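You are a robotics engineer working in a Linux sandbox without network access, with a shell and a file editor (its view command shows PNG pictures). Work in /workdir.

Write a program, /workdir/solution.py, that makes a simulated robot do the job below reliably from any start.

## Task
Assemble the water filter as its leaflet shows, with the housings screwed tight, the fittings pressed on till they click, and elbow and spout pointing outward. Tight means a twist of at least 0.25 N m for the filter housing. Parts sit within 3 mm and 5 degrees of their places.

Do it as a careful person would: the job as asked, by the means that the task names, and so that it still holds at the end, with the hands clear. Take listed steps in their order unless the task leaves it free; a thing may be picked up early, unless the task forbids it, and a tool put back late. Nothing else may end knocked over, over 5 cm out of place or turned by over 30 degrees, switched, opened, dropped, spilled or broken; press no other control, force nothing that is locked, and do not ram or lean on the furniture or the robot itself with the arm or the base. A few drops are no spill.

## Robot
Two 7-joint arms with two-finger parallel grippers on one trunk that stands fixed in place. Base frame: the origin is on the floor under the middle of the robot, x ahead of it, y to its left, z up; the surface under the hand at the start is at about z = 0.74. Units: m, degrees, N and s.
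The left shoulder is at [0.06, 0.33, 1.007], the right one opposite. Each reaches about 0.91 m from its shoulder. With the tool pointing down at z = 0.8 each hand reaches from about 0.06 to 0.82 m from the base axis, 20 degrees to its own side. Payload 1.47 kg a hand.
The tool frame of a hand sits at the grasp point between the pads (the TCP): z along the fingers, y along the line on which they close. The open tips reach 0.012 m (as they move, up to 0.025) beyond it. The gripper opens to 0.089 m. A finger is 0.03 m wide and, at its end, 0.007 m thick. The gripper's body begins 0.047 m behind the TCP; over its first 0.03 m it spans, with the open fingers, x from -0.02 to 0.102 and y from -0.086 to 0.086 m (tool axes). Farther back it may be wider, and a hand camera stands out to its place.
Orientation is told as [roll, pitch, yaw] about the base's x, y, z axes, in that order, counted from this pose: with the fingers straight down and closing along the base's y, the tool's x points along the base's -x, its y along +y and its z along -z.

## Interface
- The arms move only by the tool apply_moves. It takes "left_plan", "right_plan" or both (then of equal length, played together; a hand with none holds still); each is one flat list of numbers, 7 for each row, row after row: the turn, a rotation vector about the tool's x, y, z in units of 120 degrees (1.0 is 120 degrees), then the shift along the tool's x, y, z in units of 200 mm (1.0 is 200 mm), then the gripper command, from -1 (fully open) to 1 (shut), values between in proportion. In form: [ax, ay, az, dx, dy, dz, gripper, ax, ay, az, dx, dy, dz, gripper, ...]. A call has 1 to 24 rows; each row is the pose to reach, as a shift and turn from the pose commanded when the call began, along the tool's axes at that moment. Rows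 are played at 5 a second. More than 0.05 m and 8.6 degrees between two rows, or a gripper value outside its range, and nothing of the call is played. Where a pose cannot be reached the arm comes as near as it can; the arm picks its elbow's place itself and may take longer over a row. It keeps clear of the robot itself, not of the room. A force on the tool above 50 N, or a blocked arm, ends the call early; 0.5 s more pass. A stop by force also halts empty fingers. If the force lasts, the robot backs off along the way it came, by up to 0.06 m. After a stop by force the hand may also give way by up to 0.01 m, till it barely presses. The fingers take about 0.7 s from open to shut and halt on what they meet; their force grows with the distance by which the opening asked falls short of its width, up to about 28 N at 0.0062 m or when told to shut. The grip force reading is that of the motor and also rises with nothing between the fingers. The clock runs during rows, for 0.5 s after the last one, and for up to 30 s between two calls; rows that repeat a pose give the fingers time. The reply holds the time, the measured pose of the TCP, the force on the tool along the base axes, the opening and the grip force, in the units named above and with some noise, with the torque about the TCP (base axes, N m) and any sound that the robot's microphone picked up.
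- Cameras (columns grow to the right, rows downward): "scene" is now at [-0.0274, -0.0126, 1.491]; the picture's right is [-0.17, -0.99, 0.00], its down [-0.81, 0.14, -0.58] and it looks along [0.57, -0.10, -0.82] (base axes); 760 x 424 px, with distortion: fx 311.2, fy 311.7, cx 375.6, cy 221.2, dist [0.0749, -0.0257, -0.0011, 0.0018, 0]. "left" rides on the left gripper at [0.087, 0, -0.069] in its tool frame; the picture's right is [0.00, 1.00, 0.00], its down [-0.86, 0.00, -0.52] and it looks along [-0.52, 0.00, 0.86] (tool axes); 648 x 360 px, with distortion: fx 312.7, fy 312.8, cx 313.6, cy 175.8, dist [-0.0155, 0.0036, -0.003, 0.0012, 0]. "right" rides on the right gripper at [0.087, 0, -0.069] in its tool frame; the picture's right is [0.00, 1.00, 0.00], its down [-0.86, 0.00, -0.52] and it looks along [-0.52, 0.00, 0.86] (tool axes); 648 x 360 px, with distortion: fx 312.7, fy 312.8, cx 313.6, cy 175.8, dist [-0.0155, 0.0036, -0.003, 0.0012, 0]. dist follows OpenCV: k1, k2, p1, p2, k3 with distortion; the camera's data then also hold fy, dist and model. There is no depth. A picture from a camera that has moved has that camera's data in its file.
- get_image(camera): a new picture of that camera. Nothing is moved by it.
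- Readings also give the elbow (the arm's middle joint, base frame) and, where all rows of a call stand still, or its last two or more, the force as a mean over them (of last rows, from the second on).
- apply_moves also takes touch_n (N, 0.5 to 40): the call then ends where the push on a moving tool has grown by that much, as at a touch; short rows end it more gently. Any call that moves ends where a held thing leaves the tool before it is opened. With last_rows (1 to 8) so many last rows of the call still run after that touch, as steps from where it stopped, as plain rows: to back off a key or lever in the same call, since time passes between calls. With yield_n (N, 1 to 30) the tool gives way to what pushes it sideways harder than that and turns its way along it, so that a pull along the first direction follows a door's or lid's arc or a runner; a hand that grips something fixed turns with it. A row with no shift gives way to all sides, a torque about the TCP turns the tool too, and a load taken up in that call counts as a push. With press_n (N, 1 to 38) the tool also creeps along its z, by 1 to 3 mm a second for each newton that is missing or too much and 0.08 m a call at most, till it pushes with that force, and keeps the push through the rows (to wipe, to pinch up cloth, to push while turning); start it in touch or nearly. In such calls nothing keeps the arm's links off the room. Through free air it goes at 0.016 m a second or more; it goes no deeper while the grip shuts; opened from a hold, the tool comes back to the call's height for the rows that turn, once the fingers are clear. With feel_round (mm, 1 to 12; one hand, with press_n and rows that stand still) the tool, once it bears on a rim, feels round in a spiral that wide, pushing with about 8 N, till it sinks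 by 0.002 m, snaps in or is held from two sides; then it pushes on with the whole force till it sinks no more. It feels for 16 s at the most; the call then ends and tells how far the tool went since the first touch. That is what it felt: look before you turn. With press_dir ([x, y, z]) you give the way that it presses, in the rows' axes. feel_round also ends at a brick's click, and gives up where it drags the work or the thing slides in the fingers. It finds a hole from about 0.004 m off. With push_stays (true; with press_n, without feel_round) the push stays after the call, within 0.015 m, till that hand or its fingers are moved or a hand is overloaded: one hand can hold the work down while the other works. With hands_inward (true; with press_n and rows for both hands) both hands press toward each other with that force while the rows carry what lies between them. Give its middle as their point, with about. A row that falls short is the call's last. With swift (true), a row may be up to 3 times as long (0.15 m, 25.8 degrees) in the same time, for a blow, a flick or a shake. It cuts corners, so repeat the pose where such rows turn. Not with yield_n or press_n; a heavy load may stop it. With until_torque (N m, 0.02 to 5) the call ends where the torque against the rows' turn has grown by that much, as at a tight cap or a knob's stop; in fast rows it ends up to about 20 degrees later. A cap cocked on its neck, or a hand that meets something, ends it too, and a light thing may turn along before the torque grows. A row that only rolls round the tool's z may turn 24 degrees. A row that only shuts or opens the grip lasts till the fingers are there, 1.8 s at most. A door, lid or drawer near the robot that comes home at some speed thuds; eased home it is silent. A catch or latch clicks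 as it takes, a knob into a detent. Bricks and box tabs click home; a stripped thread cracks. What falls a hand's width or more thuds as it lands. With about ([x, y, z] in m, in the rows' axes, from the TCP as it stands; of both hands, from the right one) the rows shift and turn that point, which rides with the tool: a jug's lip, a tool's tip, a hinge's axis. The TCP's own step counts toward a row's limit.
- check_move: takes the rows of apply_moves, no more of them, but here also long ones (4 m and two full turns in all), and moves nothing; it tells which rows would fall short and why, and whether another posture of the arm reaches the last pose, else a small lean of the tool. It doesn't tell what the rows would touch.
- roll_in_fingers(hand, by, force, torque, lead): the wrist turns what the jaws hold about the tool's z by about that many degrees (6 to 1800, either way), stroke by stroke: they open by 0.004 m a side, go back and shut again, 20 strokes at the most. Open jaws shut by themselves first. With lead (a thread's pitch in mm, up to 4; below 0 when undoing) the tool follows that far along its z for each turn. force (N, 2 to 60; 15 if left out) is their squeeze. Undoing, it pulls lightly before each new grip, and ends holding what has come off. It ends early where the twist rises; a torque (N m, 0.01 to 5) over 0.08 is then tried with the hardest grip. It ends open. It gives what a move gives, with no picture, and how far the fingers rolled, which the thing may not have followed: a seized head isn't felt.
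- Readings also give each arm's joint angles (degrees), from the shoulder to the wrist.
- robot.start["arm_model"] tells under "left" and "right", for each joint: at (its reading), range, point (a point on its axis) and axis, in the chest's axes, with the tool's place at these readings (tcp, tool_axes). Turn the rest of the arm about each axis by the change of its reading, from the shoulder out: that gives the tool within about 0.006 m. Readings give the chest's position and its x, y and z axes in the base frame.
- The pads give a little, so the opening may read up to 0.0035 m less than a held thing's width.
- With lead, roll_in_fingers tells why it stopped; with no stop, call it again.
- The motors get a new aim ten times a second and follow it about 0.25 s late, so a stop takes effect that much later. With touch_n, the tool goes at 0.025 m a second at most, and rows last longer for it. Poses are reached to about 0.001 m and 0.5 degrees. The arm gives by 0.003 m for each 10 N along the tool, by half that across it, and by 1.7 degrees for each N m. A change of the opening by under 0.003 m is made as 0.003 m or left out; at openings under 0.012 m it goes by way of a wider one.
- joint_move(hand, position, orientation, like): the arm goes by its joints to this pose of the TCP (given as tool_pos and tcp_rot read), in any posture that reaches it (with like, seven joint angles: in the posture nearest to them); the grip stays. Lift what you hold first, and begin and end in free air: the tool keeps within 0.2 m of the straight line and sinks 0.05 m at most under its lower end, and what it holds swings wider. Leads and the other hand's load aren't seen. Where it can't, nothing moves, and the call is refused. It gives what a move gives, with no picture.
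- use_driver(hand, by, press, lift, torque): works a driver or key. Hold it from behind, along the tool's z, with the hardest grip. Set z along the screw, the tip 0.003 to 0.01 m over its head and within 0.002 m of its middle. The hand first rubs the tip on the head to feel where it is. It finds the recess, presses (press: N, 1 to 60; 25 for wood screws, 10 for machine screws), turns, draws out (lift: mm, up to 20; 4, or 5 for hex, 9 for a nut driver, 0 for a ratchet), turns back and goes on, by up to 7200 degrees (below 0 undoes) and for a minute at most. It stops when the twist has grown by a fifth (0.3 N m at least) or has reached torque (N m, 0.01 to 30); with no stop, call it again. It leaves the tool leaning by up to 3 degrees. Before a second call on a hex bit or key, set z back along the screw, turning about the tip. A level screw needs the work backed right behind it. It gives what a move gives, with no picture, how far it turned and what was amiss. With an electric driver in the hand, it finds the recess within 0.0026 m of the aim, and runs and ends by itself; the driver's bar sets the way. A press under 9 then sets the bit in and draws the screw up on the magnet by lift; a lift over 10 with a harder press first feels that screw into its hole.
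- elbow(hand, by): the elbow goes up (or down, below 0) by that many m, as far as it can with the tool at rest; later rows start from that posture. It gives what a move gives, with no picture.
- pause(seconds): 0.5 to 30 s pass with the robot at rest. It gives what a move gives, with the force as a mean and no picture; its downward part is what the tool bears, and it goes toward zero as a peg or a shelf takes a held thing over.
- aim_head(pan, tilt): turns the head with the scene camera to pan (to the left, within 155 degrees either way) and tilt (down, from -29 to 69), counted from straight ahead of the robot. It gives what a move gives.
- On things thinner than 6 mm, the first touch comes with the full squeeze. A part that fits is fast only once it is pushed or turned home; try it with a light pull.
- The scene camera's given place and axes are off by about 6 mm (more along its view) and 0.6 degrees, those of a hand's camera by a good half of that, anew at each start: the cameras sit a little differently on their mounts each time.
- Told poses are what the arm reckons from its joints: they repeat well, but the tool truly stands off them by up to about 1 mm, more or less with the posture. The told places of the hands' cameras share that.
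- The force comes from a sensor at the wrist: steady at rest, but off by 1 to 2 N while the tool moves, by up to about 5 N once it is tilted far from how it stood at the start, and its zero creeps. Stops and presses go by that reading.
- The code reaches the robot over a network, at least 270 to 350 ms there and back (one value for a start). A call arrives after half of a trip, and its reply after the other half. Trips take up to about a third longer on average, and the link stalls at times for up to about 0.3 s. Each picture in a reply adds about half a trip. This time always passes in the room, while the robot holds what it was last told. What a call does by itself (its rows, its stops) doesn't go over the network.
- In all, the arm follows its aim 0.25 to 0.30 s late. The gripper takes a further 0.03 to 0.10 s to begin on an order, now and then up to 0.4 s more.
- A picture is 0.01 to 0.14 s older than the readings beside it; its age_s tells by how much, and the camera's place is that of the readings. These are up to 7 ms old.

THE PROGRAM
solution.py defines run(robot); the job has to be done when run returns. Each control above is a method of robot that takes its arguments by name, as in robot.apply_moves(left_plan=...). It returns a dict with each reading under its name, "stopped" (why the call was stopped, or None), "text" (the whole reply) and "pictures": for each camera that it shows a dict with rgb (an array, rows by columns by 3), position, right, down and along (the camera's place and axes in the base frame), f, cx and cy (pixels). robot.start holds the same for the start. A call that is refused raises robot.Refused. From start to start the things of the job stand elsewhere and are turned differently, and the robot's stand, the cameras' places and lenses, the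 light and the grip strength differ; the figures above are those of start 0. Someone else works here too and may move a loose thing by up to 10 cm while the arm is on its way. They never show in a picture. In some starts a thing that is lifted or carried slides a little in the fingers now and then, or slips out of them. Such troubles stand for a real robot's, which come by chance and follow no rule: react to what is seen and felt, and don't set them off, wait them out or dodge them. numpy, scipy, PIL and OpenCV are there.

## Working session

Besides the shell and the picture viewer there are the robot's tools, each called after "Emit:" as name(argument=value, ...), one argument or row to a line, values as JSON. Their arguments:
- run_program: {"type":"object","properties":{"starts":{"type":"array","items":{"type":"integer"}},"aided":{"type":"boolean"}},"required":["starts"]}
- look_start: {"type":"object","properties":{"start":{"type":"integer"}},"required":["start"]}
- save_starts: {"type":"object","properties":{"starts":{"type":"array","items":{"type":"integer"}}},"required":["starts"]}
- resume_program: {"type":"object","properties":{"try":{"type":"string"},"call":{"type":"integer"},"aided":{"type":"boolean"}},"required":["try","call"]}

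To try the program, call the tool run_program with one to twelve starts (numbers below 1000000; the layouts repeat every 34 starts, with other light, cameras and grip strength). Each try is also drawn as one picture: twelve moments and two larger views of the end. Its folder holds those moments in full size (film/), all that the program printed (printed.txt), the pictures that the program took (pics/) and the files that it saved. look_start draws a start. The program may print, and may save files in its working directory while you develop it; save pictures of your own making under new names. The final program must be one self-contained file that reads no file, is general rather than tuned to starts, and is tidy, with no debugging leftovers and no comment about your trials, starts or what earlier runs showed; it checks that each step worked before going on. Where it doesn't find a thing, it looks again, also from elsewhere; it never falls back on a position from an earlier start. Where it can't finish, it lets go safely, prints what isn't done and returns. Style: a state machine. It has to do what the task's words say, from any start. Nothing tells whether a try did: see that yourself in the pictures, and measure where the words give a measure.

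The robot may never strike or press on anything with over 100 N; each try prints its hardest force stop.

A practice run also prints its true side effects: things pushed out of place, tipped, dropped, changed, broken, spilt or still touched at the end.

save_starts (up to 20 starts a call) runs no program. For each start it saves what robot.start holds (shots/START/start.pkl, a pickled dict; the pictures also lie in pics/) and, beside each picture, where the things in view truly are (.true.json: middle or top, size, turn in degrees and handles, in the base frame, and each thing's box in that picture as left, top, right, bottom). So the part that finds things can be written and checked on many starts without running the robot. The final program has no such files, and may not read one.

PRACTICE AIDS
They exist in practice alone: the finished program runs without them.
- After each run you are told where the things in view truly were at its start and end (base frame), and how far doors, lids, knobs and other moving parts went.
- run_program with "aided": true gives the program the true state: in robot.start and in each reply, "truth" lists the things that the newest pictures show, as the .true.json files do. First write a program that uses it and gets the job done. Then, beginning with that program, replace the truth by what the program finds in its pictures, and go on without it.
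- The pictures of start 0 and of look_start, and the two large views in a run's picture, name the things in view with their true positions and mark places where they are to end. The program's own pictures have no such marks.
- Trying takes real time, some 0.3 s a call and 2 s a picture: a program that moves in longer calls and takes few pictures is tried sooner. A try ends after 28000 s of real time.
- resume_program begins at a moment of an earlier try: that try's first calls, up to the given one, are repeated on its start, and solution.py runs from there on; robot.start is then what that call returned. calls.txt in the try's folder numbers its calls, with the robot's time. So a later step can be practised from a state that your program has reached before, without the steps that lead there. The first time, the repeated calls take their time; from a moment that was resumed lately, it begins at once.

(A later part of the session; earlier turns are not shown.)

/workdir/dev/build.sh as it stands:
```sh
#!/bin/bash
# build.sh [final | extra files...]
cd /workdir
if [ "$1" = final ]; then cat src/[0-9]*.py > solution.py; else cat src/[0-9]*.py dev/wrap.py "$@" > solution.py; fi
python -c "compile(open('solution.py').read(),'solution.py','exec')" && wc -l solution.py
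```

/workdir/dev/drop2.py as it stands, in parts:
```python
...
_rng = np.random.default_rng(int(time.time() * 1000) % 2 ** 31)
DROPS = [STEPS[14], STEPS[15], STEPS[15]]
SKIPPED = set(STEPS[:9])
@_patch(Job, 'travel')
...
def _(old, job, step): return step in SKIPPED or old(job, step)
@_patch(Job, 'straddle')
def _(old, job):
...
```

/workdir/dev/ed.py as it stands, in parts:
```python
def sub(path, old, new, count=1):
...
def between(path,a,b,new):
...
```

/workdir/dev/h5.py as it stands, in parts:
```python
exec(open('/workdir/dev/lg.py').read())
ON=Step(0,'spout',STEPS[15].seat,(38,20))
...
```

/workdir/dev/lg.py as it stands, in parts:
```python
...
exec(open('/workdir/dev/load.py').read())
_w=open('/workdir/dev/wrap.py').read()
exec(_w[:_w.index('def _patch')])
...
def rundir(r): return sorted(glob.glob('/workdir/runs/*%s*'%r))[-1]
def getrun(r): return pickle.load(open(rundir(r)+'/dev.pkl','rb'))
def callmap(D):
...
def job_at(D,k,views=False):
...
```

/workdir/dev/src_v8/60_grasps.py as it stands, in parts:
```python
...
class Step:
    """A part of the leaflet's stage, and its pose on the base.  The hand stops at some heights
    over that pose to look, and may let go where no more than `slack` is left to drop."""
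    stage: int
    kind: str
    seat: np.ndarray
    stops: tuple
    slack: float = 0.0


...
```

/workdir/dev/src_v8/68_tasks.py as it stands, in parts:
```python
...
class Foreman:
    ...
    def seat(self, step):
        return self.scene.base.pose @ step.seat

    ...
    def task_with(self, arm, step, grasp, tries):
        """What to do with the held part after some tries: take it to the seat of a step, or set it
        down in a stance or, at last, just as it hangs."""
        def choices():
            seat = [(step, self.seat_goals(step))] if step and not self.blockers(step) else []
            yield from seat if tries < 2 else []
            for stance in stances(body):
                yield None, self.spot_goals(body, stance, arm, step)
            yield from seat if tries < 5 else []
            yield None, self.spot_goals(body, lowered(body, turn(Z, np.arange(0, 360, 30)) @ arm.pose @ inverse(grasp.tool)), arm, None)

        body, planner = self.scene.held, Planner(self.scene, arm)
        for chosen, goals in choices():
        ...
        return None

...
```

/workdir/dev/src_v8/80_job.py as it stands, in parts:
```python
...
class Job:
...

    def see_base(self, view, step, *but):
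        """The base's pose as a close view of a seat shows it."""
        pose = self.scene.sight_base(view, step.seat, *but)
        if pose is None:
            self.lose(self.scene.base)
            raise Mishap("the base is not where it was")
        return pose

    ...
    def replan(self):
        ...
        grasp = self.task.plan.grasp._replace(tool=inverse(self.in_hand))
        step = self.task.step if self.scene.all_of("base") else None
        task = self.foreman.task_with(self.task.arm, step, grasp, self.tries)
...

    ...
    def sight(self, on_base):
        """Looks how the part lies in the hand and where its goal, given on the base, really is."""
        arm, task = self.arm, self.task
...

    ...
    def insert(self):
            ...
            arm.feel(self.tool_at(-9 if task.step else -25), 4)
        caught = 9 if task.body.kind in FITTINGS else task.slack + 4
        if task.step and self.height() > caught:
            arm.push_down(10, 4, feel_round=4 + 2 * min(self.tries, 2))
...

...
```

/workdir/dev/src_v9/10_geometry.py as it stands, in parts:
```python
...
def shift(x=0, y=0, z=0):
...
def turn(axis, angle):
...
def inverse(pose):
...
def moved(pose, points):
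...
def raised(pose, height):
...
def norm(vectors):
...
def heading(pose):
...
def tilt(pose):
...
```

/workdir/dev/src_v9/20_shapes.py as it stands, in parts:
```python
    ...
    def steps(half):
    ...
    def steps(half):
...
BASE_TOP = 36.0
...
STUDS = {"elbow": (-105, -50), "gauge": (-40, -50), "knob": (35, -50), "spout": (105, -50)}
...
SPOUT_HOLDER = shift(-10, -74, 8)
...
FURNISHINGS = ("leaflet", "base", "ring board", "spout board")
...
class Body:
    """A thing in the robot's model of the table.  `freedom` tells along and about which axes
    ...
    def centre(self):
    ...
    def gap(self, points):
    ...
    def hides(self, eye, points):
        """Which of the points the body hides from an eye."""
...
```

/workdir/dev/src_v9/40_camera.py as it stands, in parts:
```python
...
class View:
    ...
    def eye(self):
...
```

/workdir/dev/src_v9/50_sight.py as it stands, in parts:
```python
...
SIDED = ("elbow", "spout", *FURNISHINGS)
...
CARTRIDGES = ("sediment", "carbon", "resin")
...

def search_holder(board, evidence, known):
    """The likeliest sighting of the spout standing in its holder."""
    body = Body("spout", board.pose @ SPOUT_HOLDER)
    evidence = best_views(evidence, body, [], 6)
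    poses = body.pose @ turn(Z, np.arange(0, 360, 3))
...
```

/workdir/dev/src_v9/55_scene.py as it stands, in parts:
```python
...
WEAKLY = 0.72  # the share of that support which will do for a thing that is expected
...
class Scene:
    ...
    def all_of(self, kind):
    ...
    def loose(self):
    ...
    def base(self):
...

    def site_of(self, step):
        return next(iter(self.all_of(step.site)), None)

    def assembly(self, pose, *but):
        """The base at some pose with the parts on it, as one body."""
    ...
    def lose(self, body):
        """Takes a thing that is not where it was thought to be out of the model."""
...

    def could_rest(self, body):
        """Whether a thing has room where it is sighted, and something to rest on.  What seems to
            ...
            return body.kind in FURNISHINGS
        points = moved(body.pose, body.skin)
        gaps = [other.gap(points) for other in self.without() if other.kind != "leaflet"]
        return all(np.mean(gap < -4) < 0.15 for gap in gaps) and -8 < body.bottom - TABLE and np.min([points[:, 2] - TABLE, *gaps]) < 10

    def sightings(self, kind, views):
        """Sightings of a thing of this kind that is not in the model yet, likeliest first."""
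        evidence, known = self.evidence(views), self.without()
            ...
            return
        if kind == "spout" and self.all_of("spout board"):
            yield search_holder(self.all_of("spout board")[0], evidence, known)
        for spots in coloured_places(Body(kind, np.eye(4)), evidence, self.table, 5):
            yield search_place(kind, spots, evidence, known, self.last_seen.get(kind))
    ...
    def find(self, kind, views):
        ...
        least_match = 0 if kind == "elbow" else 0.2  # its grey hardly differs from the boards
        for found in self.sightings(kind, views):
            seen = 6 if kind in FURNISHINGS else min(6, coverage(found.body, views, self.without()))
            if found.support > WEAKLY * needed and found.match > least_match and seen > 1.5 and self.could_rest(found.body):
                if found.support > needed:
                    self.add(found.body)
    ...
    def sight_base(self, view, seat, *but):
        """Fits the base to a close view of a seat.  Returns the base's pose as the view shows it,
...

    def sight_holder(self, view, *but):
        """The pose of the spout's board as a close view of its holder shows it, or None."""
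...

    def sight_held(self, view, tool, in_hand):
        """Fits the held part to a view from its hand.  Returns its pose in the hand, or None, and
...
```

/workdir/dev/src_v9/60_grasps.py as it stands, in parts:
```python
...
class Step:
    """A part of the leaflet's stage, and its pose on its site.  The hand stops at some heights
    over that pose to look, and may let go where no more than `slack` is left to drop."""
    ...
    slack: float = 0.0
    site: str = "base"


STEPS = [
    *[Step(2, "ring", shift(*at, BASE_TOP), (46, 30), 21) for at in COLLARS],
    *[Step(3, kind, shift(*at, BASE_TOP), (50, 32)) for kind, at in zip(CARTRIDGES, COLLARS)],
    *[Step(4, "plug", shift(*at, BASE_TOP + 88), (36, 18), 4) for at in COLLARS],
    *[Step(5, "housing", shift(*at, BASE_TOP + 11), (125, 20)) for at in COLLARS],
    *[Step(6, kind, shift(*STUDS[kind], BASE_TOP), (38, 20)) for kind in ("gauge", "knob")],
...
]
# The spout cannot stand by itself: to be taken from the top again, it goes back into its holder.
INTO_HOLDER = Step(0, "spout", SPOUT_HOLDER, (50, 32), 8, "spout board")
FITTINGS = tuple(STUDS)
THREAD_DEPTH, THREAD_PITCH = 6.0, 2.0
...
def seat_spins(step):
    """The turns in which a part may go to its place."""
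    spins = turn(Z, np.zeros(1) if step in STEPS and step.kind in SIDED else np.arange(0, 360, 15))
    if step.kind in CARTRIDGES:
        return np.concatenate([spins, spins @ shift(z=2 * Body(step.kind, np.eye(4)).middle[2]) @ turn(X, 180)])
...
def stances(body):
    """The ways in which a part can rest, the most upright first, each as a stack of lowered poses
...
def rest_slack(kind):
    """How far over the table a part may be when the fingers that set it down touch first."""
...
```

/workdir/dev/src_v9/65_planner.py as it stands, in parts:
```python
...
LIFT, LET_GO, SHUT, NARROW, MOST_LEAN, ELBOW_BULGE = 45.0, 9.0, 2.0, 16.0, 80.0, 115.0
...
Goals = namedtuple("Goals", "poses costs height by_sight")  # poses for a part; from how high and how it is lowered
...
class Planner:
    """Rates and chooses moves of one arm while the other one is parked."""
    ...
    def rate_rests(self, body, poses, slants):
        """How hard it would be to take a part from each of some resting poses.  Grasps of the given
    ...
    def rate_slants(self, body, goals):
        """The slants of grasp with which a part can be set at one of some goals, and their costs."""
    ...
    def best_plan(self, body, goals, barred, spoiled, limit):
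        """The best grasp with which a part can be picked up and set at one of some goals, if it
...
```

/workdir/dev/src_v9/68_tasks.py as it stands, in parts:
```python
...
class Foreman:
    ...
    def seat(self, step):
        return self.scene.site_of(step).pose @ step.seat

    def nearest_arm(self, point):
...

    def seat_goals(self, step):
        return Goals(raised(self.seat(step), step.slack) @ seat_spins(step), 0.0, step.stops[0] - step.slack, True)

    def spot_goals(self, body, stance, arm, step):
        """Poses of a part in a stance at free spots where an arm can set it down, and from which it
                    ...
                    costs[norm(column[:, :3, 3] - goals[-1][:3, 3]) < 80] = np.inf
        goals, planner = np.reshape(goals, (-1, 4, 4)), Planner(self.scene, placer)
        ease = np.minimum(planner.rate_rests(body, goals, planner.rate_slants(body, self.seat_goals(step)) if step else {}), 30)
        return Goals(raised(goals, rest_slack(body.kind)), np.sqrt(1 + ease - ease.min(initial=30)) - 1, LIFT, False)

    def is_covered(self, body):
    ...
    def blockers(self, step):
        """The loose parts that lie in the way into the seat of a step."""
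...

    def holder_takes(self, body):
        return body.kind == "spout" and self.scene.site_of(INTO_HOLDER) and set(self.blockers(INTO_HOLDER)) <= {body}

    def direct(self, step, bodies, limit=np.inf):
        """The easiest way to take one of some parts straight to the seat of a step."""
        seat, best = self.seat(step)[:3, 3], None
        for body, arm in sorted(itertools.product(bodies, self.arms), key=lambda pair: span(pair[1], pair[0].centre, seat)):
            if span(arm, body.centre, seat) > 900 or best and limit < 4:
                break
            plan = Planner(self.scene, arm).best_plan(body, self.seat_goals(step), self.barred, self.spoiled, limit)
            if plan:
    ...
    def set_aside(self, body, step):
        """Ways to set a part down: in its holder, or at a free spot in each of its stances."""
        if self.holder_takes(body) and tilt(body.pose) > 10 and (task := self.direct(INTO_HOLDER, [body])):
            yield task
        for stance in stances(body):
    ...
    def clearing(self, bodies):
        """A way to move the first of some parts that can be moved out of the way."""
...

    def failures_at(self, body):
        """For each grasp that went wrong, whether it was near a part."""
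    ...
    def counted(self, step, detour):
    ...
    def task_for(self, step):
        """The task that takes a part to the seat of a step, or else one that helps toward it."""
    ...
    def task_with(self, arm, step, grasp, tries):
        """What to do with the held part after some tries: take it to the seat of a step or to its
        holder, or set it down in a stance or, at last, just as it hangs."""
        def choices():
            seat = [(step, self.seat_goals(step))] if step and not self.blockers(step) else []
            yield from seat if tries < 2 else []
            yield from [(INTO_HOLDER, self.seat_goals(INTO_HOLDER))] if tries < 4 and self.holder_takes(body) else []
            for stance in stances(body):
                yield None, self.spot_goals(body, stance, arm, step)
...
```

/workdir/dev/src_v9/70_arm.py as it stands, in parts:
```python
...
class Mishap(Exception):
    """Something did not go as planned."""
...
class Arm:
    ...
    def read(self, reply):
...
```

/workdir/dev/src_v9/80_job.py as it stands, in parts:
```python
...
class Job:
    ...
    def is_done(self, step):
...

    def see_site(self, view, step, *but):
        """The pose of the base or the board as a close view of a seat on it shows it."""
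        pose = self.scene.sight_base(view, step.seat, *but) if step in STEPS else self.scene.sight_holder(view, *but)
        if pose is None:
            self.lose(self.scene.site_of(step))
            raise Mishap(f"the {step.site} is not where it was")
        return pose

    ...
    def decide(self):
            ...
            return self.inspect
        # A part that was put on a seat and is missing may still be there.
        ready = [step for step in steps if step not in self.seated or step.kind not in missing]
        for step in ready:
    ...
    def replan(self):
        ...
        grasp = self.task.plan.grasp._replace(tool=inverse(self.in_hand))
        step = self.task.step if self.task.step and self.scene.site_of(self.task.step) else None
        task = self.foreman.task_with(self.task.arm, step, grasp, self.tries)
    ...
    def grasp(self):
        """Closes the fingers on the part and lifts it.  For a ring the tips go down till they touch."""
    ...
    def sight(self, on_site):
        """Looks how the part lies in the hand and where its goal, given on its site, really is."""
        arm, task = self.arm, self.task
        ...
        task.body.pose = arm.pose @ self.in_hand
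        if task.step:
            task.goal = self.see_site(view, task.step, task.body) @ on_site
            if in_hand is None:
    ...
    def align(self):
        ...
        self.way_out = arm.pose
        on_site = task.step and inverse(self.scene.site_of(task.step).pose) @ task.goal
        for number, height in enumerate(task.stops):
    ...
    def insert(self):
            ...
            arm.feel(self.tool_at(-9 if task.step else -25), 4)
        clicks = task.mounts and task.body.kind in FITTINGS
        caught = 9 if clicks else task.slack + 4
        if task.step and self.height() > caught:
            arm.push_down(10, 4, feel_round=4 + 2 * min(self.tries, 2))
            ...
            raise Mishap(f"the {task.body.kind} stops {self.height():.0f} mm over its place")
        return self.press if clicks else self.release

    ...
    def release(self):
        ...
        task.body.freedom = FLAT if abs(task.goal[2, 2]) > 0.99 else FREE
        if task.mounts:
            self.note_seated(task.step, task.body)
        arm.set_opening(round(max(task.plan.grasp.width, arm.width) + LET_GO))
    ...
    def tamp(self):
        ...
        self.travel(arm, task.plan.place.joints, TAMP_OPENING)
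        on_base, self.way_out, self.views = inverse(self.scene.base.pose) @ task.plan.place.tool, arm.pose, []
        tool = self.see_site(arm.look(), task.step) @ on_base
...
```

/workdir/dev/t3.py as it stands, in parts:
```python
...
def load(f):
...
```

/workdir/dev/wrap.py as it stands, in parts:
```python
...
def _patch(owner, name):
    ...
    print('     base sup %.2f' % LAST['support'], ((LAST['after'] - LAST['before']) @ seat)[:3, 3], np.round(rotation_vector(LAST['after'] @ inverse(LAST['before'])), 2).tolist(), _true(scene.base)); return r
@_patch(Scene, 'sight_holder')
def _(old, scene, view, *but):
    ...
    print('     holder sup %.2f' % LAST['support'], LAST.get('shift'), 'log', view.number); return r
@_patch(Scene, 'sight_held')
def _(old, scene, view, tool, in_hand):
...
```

```bash
cd /workdir && cat > /tmp/e.py <<'E'
exec(open('/workdir/dev/ed.py').read())
J,T,S,G,V='src/80_job.py','src/68_tasks.py','src/55_scene.py','src/60_grasps.py','src/50_sight.py'
sub(J,'''    def see_site(self, view, step, *but):
        """The pose of the base or the board as a close view of a seat on it shows it."""
        pose = self.scene.sight_base(view, step.seat, *but) if step in STEPS else self.scene.sight_holder(view, *but)
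        if pose is None:
            self.lose(self.scene.site_of(step))
            raise Mishap(f"the {step.site} is not where it was")
''','''    def see_base(self, view, step, *but):
        """The base's pose as a close view of a seat shows it."""
        pose = self.scene.sight_base(view, step.seat, *but)
        if pose is None:
            self.lose(self.scene.base)
            raise Mishap("the base is not where it was")
''')
sub(J,'see_site','see_base',0); sub(J,'on_site','on_base',0); sub(J,'given on its site','given on the base')
sub(J,'self.task.step if self.task.step and self.scene.site_of(self.task.step) else None','self.task.step if self.scene.all_of("base") else None')
sub(J,'self.scene.site_of(task.step).pose','self.scene.base.pose')
sub(J,'''        clicks = task.mounts and task.body.kind in FITTINGS
        caught = 9 if clicks else task.slack + 4
''','''        caught = 9 if task.body.kind in FITTINGS else task.slack + 4
''')
sub(J,'return self.press if clicks else self.release','return self.press if task.mounts and task.body.kind in FITTINGS else self.release')
sub(J,'''        if task.mounts:
            self.see_base(view, task.step, task.body)''','''        if task.step:
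            self.see_base(view, task.step, task.body)''')
sub(J,'''        # A part that was put on a seat and is missing may still be there.
''','''        if sum(step.kind in CARTRIDGES for step in steps) == len(CARTRIDGES) and (task := self.foreman.fetching()):
            self.task = task
            return self.reach
        # A part that was put on a seat and is missing may still be there.
''')
sub(G,'and its pose on its site.','and its pose on the base.'); sub(G,'    site: str = "base"\n','')
sub(G,'''# The spout cannot stand by itself: to be taken from the top again, it goes back into its holder.
INTO_HOLDER = Step(0, "spout", SPOUT_HOLDER, (50, 32), 8, "spout board")
''','''# The spout cannot stand by itself.  To be taken from the top again, it is set loosely on its stud.
ONTO_STUD = Step(0, "spout", shift(*STUDS["spout"], BASE_TOP + 1.5), (38, 20))
''')
sub(G,'''    """The turns in which a part may go to its place."""
    spins = turn(Z, np.zeros(1) if step in STEPS and step.kind in SIDED else np.arange(0, 360, 15))
''','''    """The turns in which a part may go to its place.  A loose spout must not point at the housing."""
    if step is ONTO_STUD:
        return turn(Z, np.arange(-210, 61, 15))
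    spins = turn(Z, np.zeros(1) if step.kind in SIDED else np.arange(0, 360, 15))
''')
between(S,'    def site_of(self','    def assembly','')
between(S,'    def sight_holder(self','    def sight_held','')
sub(S,'''        if kind == "spout" and self.all_of("spout board"):
            yield search_holder(self.all_of("spout board")[0], evidence, known)
''','''        for foot in self.spout_stands() if kind == "spout" else []:
            yield search_upright(foot, evidence, known)
''')
between(S,'    def could_rest(self','        points = moved(body.pose, body.skin)\n        gaps','''    def is_drawing(self, body):
        """What seems to be in or under the leaning leaflet is one of its drawings."""
        return any(leaflet.hides(body.centre + 500 * Z, body.centre[None] - 10 * Z)[0] for leaflet in self.all_of("leaflet"))

    def could_rest(self, body):
        """Whether a thing has room where it is sighted, and something to rest on."""
''')
sub(S,'''    def sightings(self, kind, views):
''','''    def spout_stands(self):
        """Where the spout may stand upright: on its stud, if it was last seen there, or in its holder."""
        studs, former = [base.pose @ ONTO_STUD.seat for base in self.all_of("base")], self.last_seen.get("spout", np.eye(4))
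        return [*(stud for stud in studs if norm((stud - former)[:2, 3]) < 15),
                *(board.pose @ SPOUT_HOLDER for board in self.all_of("spout board"))]

    def sightings(self, kind, views):
''')
sub(S,'''        for found in self.sightings(kind, views):
            seen =''','''        for found in self.sightings(kind, views):
            if kind not in FURNISHINGS and self.is_drawing(found.body):
                continue
            seen =''')
sub(V,'''def search_holder(board, evidence, known):
    """The likeliest sighting of the spout standing in its holder."""
    body = Body("spout", board.pose @ SPOUT_HOLDER)
''','''def search_upright(foot, evidence, known):
    """The likeliest sighting of the spout standing with its foot at some place."""
    body = Body("spout", foot)
''')
sub(T,'self.scene.site_of(step).pose @ step.seat','self.scene.base.pose @ step.seat')
between(T,'    def seat_goals(self','    def spot_goals','''    def handicaps(self, body, poses, arm, step):
        """How much harder than from the best of some resting poses it is for an arm to take a part
        from each, on to the seat of a step if there is one."""
        planner = Planner(self.scene, arm)
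        effort = np.minimum(planner.rate_rests(body, poses, planner.rate_slants(body, self.seat_goals(step)) if step else {}), 30)
        return np.sqrt(1 + effort - effort.min(initial=30)) - 1

    def seat_goals(self, step):
        poses, costs = raised(self.seat(step), step.slack) @ seat_spins(step), 0.0
        if step is ONTO_STUD:
            costs = self.handicaps(self.scene.all_of("spout")[0], poses, self.nearest_arm(poses[0, :3, 3]), STEPS[-1])
        return Goals(poses, costs, step.stops[0] - step.slack, True)

''')
sub(T,'''        goals, planner = np.reshape(goals, (-1, 4, 4)), Planner(self.scene, placer)
        ease = np.minimum(planner.rate_rests(body, goals, planner.rate_slants(body, self.seat_goals(step)) if step else {}), 30)
        return Goals(raised(goals, rest_slack(body.kind)), np.sqrt(1 + ease - ease.min(initial=30)) - 1, LIFT, False)
''','''        goals = np.reshape(goals, (-1, 4, 4))
        return Goals(raised(goals, rest_slack(body.kind)), self.handicaps(body, goals, placer, step), LIFT, False)
''')
between(T,'    def holder_takes(self','    def direct','')
sub(T,'''        seat, best = self.seat(step)[:3, 3], None
        for body, arm in sorted(''','''        seat, goals, best = self.seat(step)[:3, 3], self.seat_goals(step), None
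        for body, arm in sorted(''')
sub(T,'best_plan(body, self.seat_goals(step), self.barred','best_plan(body, goals, self.barred')
sub(T,'''        """Ways to set a part down: in its holder, or at a free spot in each of its stances."""
        if self.holder_takes(body) and tilt(body.pose) > 10 and (task := self.direct(INTO_HOLDER, [body])):
''','''        """Ways to set a part down: a fallen spout on its stud, or any part at a free spot in each of its stances."""
        if step and step.kind == "spout" and tilt(body.pose) > 10 and (task := self.direct(ONTO_STUD, [body])):
''')
sub(T,'''take it to the seat of a step or to its
        holder, or set it down''','''take it to the seat of a step, or set it
        down''')
sub(T,'''            seat = [(step, self.seat_goals(step))] if step and not self.blockers(step) else []
            yield from seat if tries < 2 else []
            yield from [(INTO_HOLDER, self.seat_goals(INTO_HOLDER))] if tries < 4 and self.holder_takes(body) else []
''','''            seat = [(step, self.seat_goals(step))] if step and not self.blockers(step) else []
            yield from seat if tries < 2 else []
            yield from [(ONTO_STUD, self.seat_goals(ONTO_STUD))] if seat and tries < 4 and body.kind == "spout" else []
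''')
sub(T,'''    def failures_at(self, body):''','''    def fetching(self):
        """A way to bring out a part now that would be hard to get at behind the housings."""
        near = [body for body in self.scene.loose() if body.kind != "spout" and self.scene.base.gap(body.centre) < 130]
        self.scene.ghosts = [Body(step.kind, self.seat(step)) for step in STEPS if step.kind == "housing"]
        hard = [body for body in near if not self.detours[body] and all(task.plan.cost > 11 for task in self.set_aside(body, None))]
        self.scene.ghosts = []
        return self.counted(None, self.clearing(hard)) if self.detours[None] < 4 else None

    def failures_at(self, body):''')
W='dev/wrap.py'
sub(W,'INTO_HOLDER','ONTO_STUD',0)
between(W,"@_patch(Scene, 'sight_holder')","@_patch(Scene, 'sight_held')",'')
E
python /tmp/e.py && sed -n '/def could_rest/,/def add/p' src/55_scene.py && sed -n '/def find/,/def settle/p' src/55_scene.py
```

```text
    def could_rest(self, body):
        """Whether a thing has room where it is sighted, and something to rest on."""
        points = moved(body.pose, body.skin)
        gaps = [other.gap(points) for other in self.without() if other.kind != "leaflet"]
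        return all(np.mean(gap < -4) < 0.15 for gap in gaps) and -8 < body.bottom - TABLE and np.min([points[:, 2] - TABLE, *gaps]) < 10

    def spout_stands(self):
        """Where the spout may stand upright: on its stud, if it was last seen there, or in its holder."""
        studs, former = [base.pose @ ONTO_STUD.seat for base in self.all_of("base")], self.last_seen.get("spout", np.eye(4))
        return [*(stud for stud in studs if norm((stud - former)[:2, 3]) < 15),
                *(board.pose @ SPOUT_HOLDER for board in self.all_of("spout board"))]

    def sightings(self, kind, views):
        """Sightings of a thing of this kind that is not in the model yet, likeliest first."""
        evidence, known = self.evidence(views), self.without()
        if kind in FURNISHINGS:
            shape = self.assembly(np.eye(4)) if kind == "base" else Body(kind, np.eye(4), SOUGHT_AS.get(kind))
            yield search_furnishing(shape, evidence, self.table, known)
            return
        for foot in self.spout_stands() if kind == "spout" else []:
            yield search_upright(foot, evidence, known)
        for spots in coloured_places(Body(kind, np.eye(4)), evidence, self.table, 5):
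            yield search_place(kind, spots, evidence, known, self.last_seen.get(kind))

    def add(self, body):
    def find(self, kind, views):
        """Adds one more thing of a kind, if the views show it.  Otherwise notes the best hints."""
        doubtful, needed = [], STOCK[kind][1]
        least_match = 0 if kind == "elbow" else 0.2  # its grey hardly differs from the boards
        for found in self.sightings(kind, views):
            if kind not in FURNISHINGS and self.is_drawing(found.body):
                continue
            seen = 6 if kind in FURNISHINGS else min(6, coverage(found.body, views, self.without()))
            if found.support > WEAKLY * needed and found.match > least_match and seen > 1.5 and self.could_rest(found.body):
                if found.support > needed:
                    self.add(found.body)
                    return True
                self.faint[kind].append(found._replace(merit=found.merit * seen))
            doubtful.append((found.match * found.support, found.body.centre))
        self.hints[kind] = [centre for worth, centre in sorted(doubtful, key=lambda one: -one[0]) if worth > 0.08]
        return False

    def settle(self, kind):
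```

```bash
cd /workdir && cat > /tmp/e.py <<'E'
exec(open('/workdir/dev/ed.py').read())
J,T,S,G,V='src/80_job.py','src/68_tasks.py','src/55_scene.py','src/60_grasps.py','src/50_sight.py'
sub(S,'''            if kind not in FURNISHINGS and self.is_drawing(found.body):
                continue
''','''            drawn = kind not in FURNISHINGS and self.is_drawing(found.body)
''')
sub(S,'''            if found.support > WEAKLY * needed and found.match > least_match and seen > 1.5 and self.could_rest(found.body):
''','''            likely = found.support > WEAKLY * needed and found.match > least_match and seen > 1.5
            if likely and not drawn and self.could_rest(found.body):
''')
sub(S,'doubtful.append((found.match * found.support, found.body.centre))','doubtful.append((found.match * found.support * (0.3 if drawn else 1), found.body.centre))')
between(T,'    def fetching(self','    def failures_at','''    def fetching(self, step):
        """A way to bring out a part, ahead of a step, that would be hard to get at behind the housings."""
        near = [body for body in self.scene.loose() if body.kind != "spout" and self.scene.base.gap(body.centre) < 130]
        self.scene.ghosts = [Body("housing", self.seat(later)) for later in STEPS if later.kind == "housing"]
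        hard = [body for body in near if not self.detours[body] and all(task.plan.cost > 11 for task in self.set_aside(body, None))]
        self.scene.ghosts = []
        return self.counted(step, self.clearing(hard)) if self.detours[step] < 3 else None

''')
sub(J,'''        if sum(step.kind in CARTRIDGES for step in steps) == len(CARTRIDGES) and (task := self.foreman.fetching()):
''','''        if {step.kind for step in steps} == set(CARTRIDGES) and (task := self.foreman.fetching(steps[0])):
''')
E
python /tmp/e.py; export OMP_NUM_THREADS=1 OPENBLAS_NUM_THREADS=1; cat > dev/h6.py <<'E'
exec(open('/workdir/dev/lg.py').read())
def desc(t): return t and '%s %s cost %.1f lean %.0f w%.0f at %s goal %s tilt %.0f'%(t.arm.side,t.body.kind,t.plan.cost,180-tilt(t.plan.pick.tool),t.plan.grasp.width,t.body.centre,t.goal[:3,3],tilt(t.goal))
for r in sys.argv[1:]:
    try:
        D=pickle.load(open(r+'/dev.pkl','rb')); k=[i for i,s in enumerate(D['snaps']) if s[0]=='reach'][0]; job=job_at(D,k)
    except Exception as e: print(r,'ERR',repr(e)[:80]); continue
    S=job.scene; F=job.foreman; t=time.time(); F.detours.clear()
    x=F.fetching(STEPS[3]); print(r[-12:],'L%d'%(int(r.split('start')[1])%34),'%.0fs'%(time.time()-t),desc(x),flush=True)
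E
(python dev/h6.py runs/038_* runs/027_* > /tmp/a.txt 2>&1 &) ; timeout 560 python dev/h6.py runs/026_* runs/025_start88 runs/030_start21{3,5}; sleep 20; cat /tmp/a.txt
```

```text
026_start104 L2 18s None
/026_start80 L12 7s None
/026_start83 L15 12s None
/026_start85 L17 6s None
/026_start86 L18 13s None
/026_start89 L21 3s None
/026_start90 L22 5s None
/026_start91 L23 1s None
/026_start92 L24 5s None
/026_start93 L25 10s None
/026_start94 L26 6s None
/026_start95 L27 10s None
/025_start88 L20 23s right elbow cost 8.5 lean 41 w32 at [820.3 -24.3 748.9] goal [529.9  27.6 749.5] tilt 90
030_start213 L9 10s None
030_start215 L11 7s None
038_start250 L12 17s None
038_start251 L13 12s None
038_start252 L14 5s None
038_start253 L15 14s None
038_start254 L16 12s None
038_start255 L17 8s None
038_start256 L18 18s None
038_start257 L19 19s None
038_start258 L20 17s right elbow cost 8.0 lean 40 w32 at [821.3 -24.6 750.1] goal [534.9  22.6 749.5] tilt 90
027_start100 L32 2s None
027_start101 L33 8s None
027_start102 L0 2s None
027_start106 L4 7s None
027_start107 L5 8s None
027_start109 L7 10s None
L30 base [570  52] -74 27s +30:1 +45:2 +60:8 +75:12 | +30:1 +45:1 +60:5 +75:6 -30:1 -45:1 -60:5 -75:6
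```

```bash
cd /workdir && export OMP_NUM_THREADS=1 OPENBLAS_NUM_THREADS=1 && sed -e 's/^DROPS = .*/DROPS = [STEPS[15], STEPS[15], STEPS[12]]; STEPS[12].stage = 8; STEPS[12], STEPS[14] = STEPS[14], STEPS[12]; STEPS[14], STEPS[15] = STEPS[15], STEPS[14]/' dev/drop2.py > /dev/null; python - <<'E'
s=open('/workdir/dev/drop2.py').read()
s=s.replace("DROPS = [STEPS[14], STEPS[15], STEPS[15]]","DROPS = [STEPS[15], STEPS[15], STEPS[12]]; STEPS[12].stage = 8").replace("SKIPPED = set(STEPS[:9])","SKIPPED = {*STEPS[:9], STEPS[14]}")
s=s.replace("@_patch(Job, 'straddle')","""@_patch(Job, 'open_steps')
def _(old, job):
    steps = sorted((step for step in STEPS if not job.is_done(step)), key=lambda step: step.stage)
    return [step for step in steps if step.stage == steps[0].stage]
@_patch(Job, 'straddle')""")
open('/workdir/dev/drop3.py','w').write(s)
E
cat > dev/h7.py <<'E'
exec(open('/workdir/dev/lg.py').read())
def desc(t): return t and '%s %s step %s cost %.1f lean %.0f/%.0f w%.0f at %s goal %s tilt %.0f head %.0f'%(t.arm.side,t.body.kind,t.step and t.step.stage,t.plan.cost,180-tilt(t.plan.pick.tool),180-tilt(t.plan.place.tool),t.plan.grasp.width,t.body.centre,t.goal[:3,3],tilt(t.goal),heading(inverse(S.base.pose)@t.goal))
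if sys.argv[1]=='f':
    D=getrun('038_start258'); k=[i for i,s in enumerate(D['snaps']) if s[0]=='reach'][0]; job=job_at(D,k); S=job.scene; F=job.foreman; F.detours.clear()
    x=F.fetching(STEPS[3]); print(desc(x)); x.body.pose=x.goal; S.ghosts=[Body("housing", F.seat(l)) for l in STEPS if l.kind == "housing"]
    print([desc(t) for t in F.set_aside(x.body,STEPS[14])])
else:
  for r in sys.argv[1:]:
    D=getrun('038_start'+r); n=0
    for k,s in enumerate(D['snaps']):
        if s[0]!='reach': continue
        job=job_at(D,k)
        if job.task.body.kind!='spout' or tilt(job.task.body.pose)<10: continue
        n+=1
        if n>2: break
        S=job.scene; F=job.foreman; F.detours.clear(); t=time.time(); x=F.task_for(STEPS[15]); print(r,k,'%.0fs'%(time.time()-t),desc(x),flush=True)
        if x and x.step is ONTO_STUD: x.body.pose=x.goal; print('     then',desc(F.task_for(STEPS[15])),flush=True)
E
(python dev/h7.py f > /tmp/b.txt 2>&1;  python dev/h7.py 257 258 >> /tmp/b.txt 2>&1 &) & timeout 560 python dev/h7.py 251 253 254; wait; sleep 30; cat /tmp/b.txt
```

```text
251 116 60s right spout step None cost 6.3 lean 2/0 w12 at [ 656.6 -260.5  757.4] goal [ 728.2 -236.8  757.5] tilt 90 head 145
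251 124 30s right spout step None cost 6.6 lean 8/0 w12 at [ 658.3 -266.1  753.1] goal [ 728.2 -216.8  757.5] tilt 90 head 145
253 139 11s right spout step 0 cost 5.5 lean 23/45 w12 at [ 428.7 -379.7  808.7] goal [ 447.8 -223.6  777.5] tilt 0 head -75
     then right spout step 7 cost 1.0 lean 0/0 w12 at [ 415.5 -231.6  865.7] goal [ 447.8 -223.6  776. ] tilt 0 head 0
253 182 14s right spout step 0 cost 10.7 lean 20/75 w12 at [ 434.4 -557.7  753.4] goal [ 447.8 -223.6  777.5] tilt 0 head 60
     then right spout step 7 cost 0.9 lean 0/0 w12 at [ 476.2 -240.8  865.7] goal [ 447.8 -223.6  776. ] tilt 0 head 0
254 90 10s right spout step 0 cost 8.4 lean 18/75 w12 at [ 568.8 -221.2  756.1] goal [593.1 -95.2 777.5] tilt 0 head -60
     then right spout step 7 cost 1.0 lean 0/0 w12 at [ 562.3 -107.9  865.7] goal [593.1 -95.2 776. ] tilt 0 head 0
254 124 8s right spout step 0 cost 8.3 lean 60/30 w12 at [ 635.5 -311.4  756.8] goal [593.1 -95.2 777.5] tilt 0 head -75
     then right spout step 7 cost 1.1 lean 0/0 w12 at [560.1 -99.5 865.7] goal [593.1 -95.2 776. ] tilt 0 head 0
right elbow step None cost 8.0 lean 40/45 w32 at [821.3 -24.6 750.1] goal [534.9  22.6 749.5] tilt 90 head 22
['left elbow step None cost 7.9 lean 30/60 w44 at [515.   25.  749.5] goal [504.6  31.  740. ] tilt 0 head -128', 'left elbow step None cost 2.8 lean 0/0 w44 at [515.   25.  749.5] goal [534.9  22.6 749.5] tilt 90 head 22']
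257 124 32s left spout step 0 cost 9.6 lean 32/60 w12 at [ 505.4 -231.6  756.9] goal [598.1 -83.7 777.5] tilt 0 head 30
     then right spout step 7 cost 0.9 lean 0/0 w12 at [ 616.2 -111.5  865.7] goal [598.1 -83.7 776. ] tilt 0 head -0
258 77 20s right spout step None cost 6.8 lean 10/15 w12 at [ 735.  -103.5  751.5] goal [ 699.7 -388.   757.5] tilt 90 head 52
258 85 22s right spout step None cost 4.8 lean 1/0 w12 at [ 713.5 -293.6  757.7] goal [ 708.2 -383.2  757.5] tilt 90 head 82
```

```bash
cd /workdir && dev/build.sh dev/drop3.py
```

```text
2849 solution.py
```

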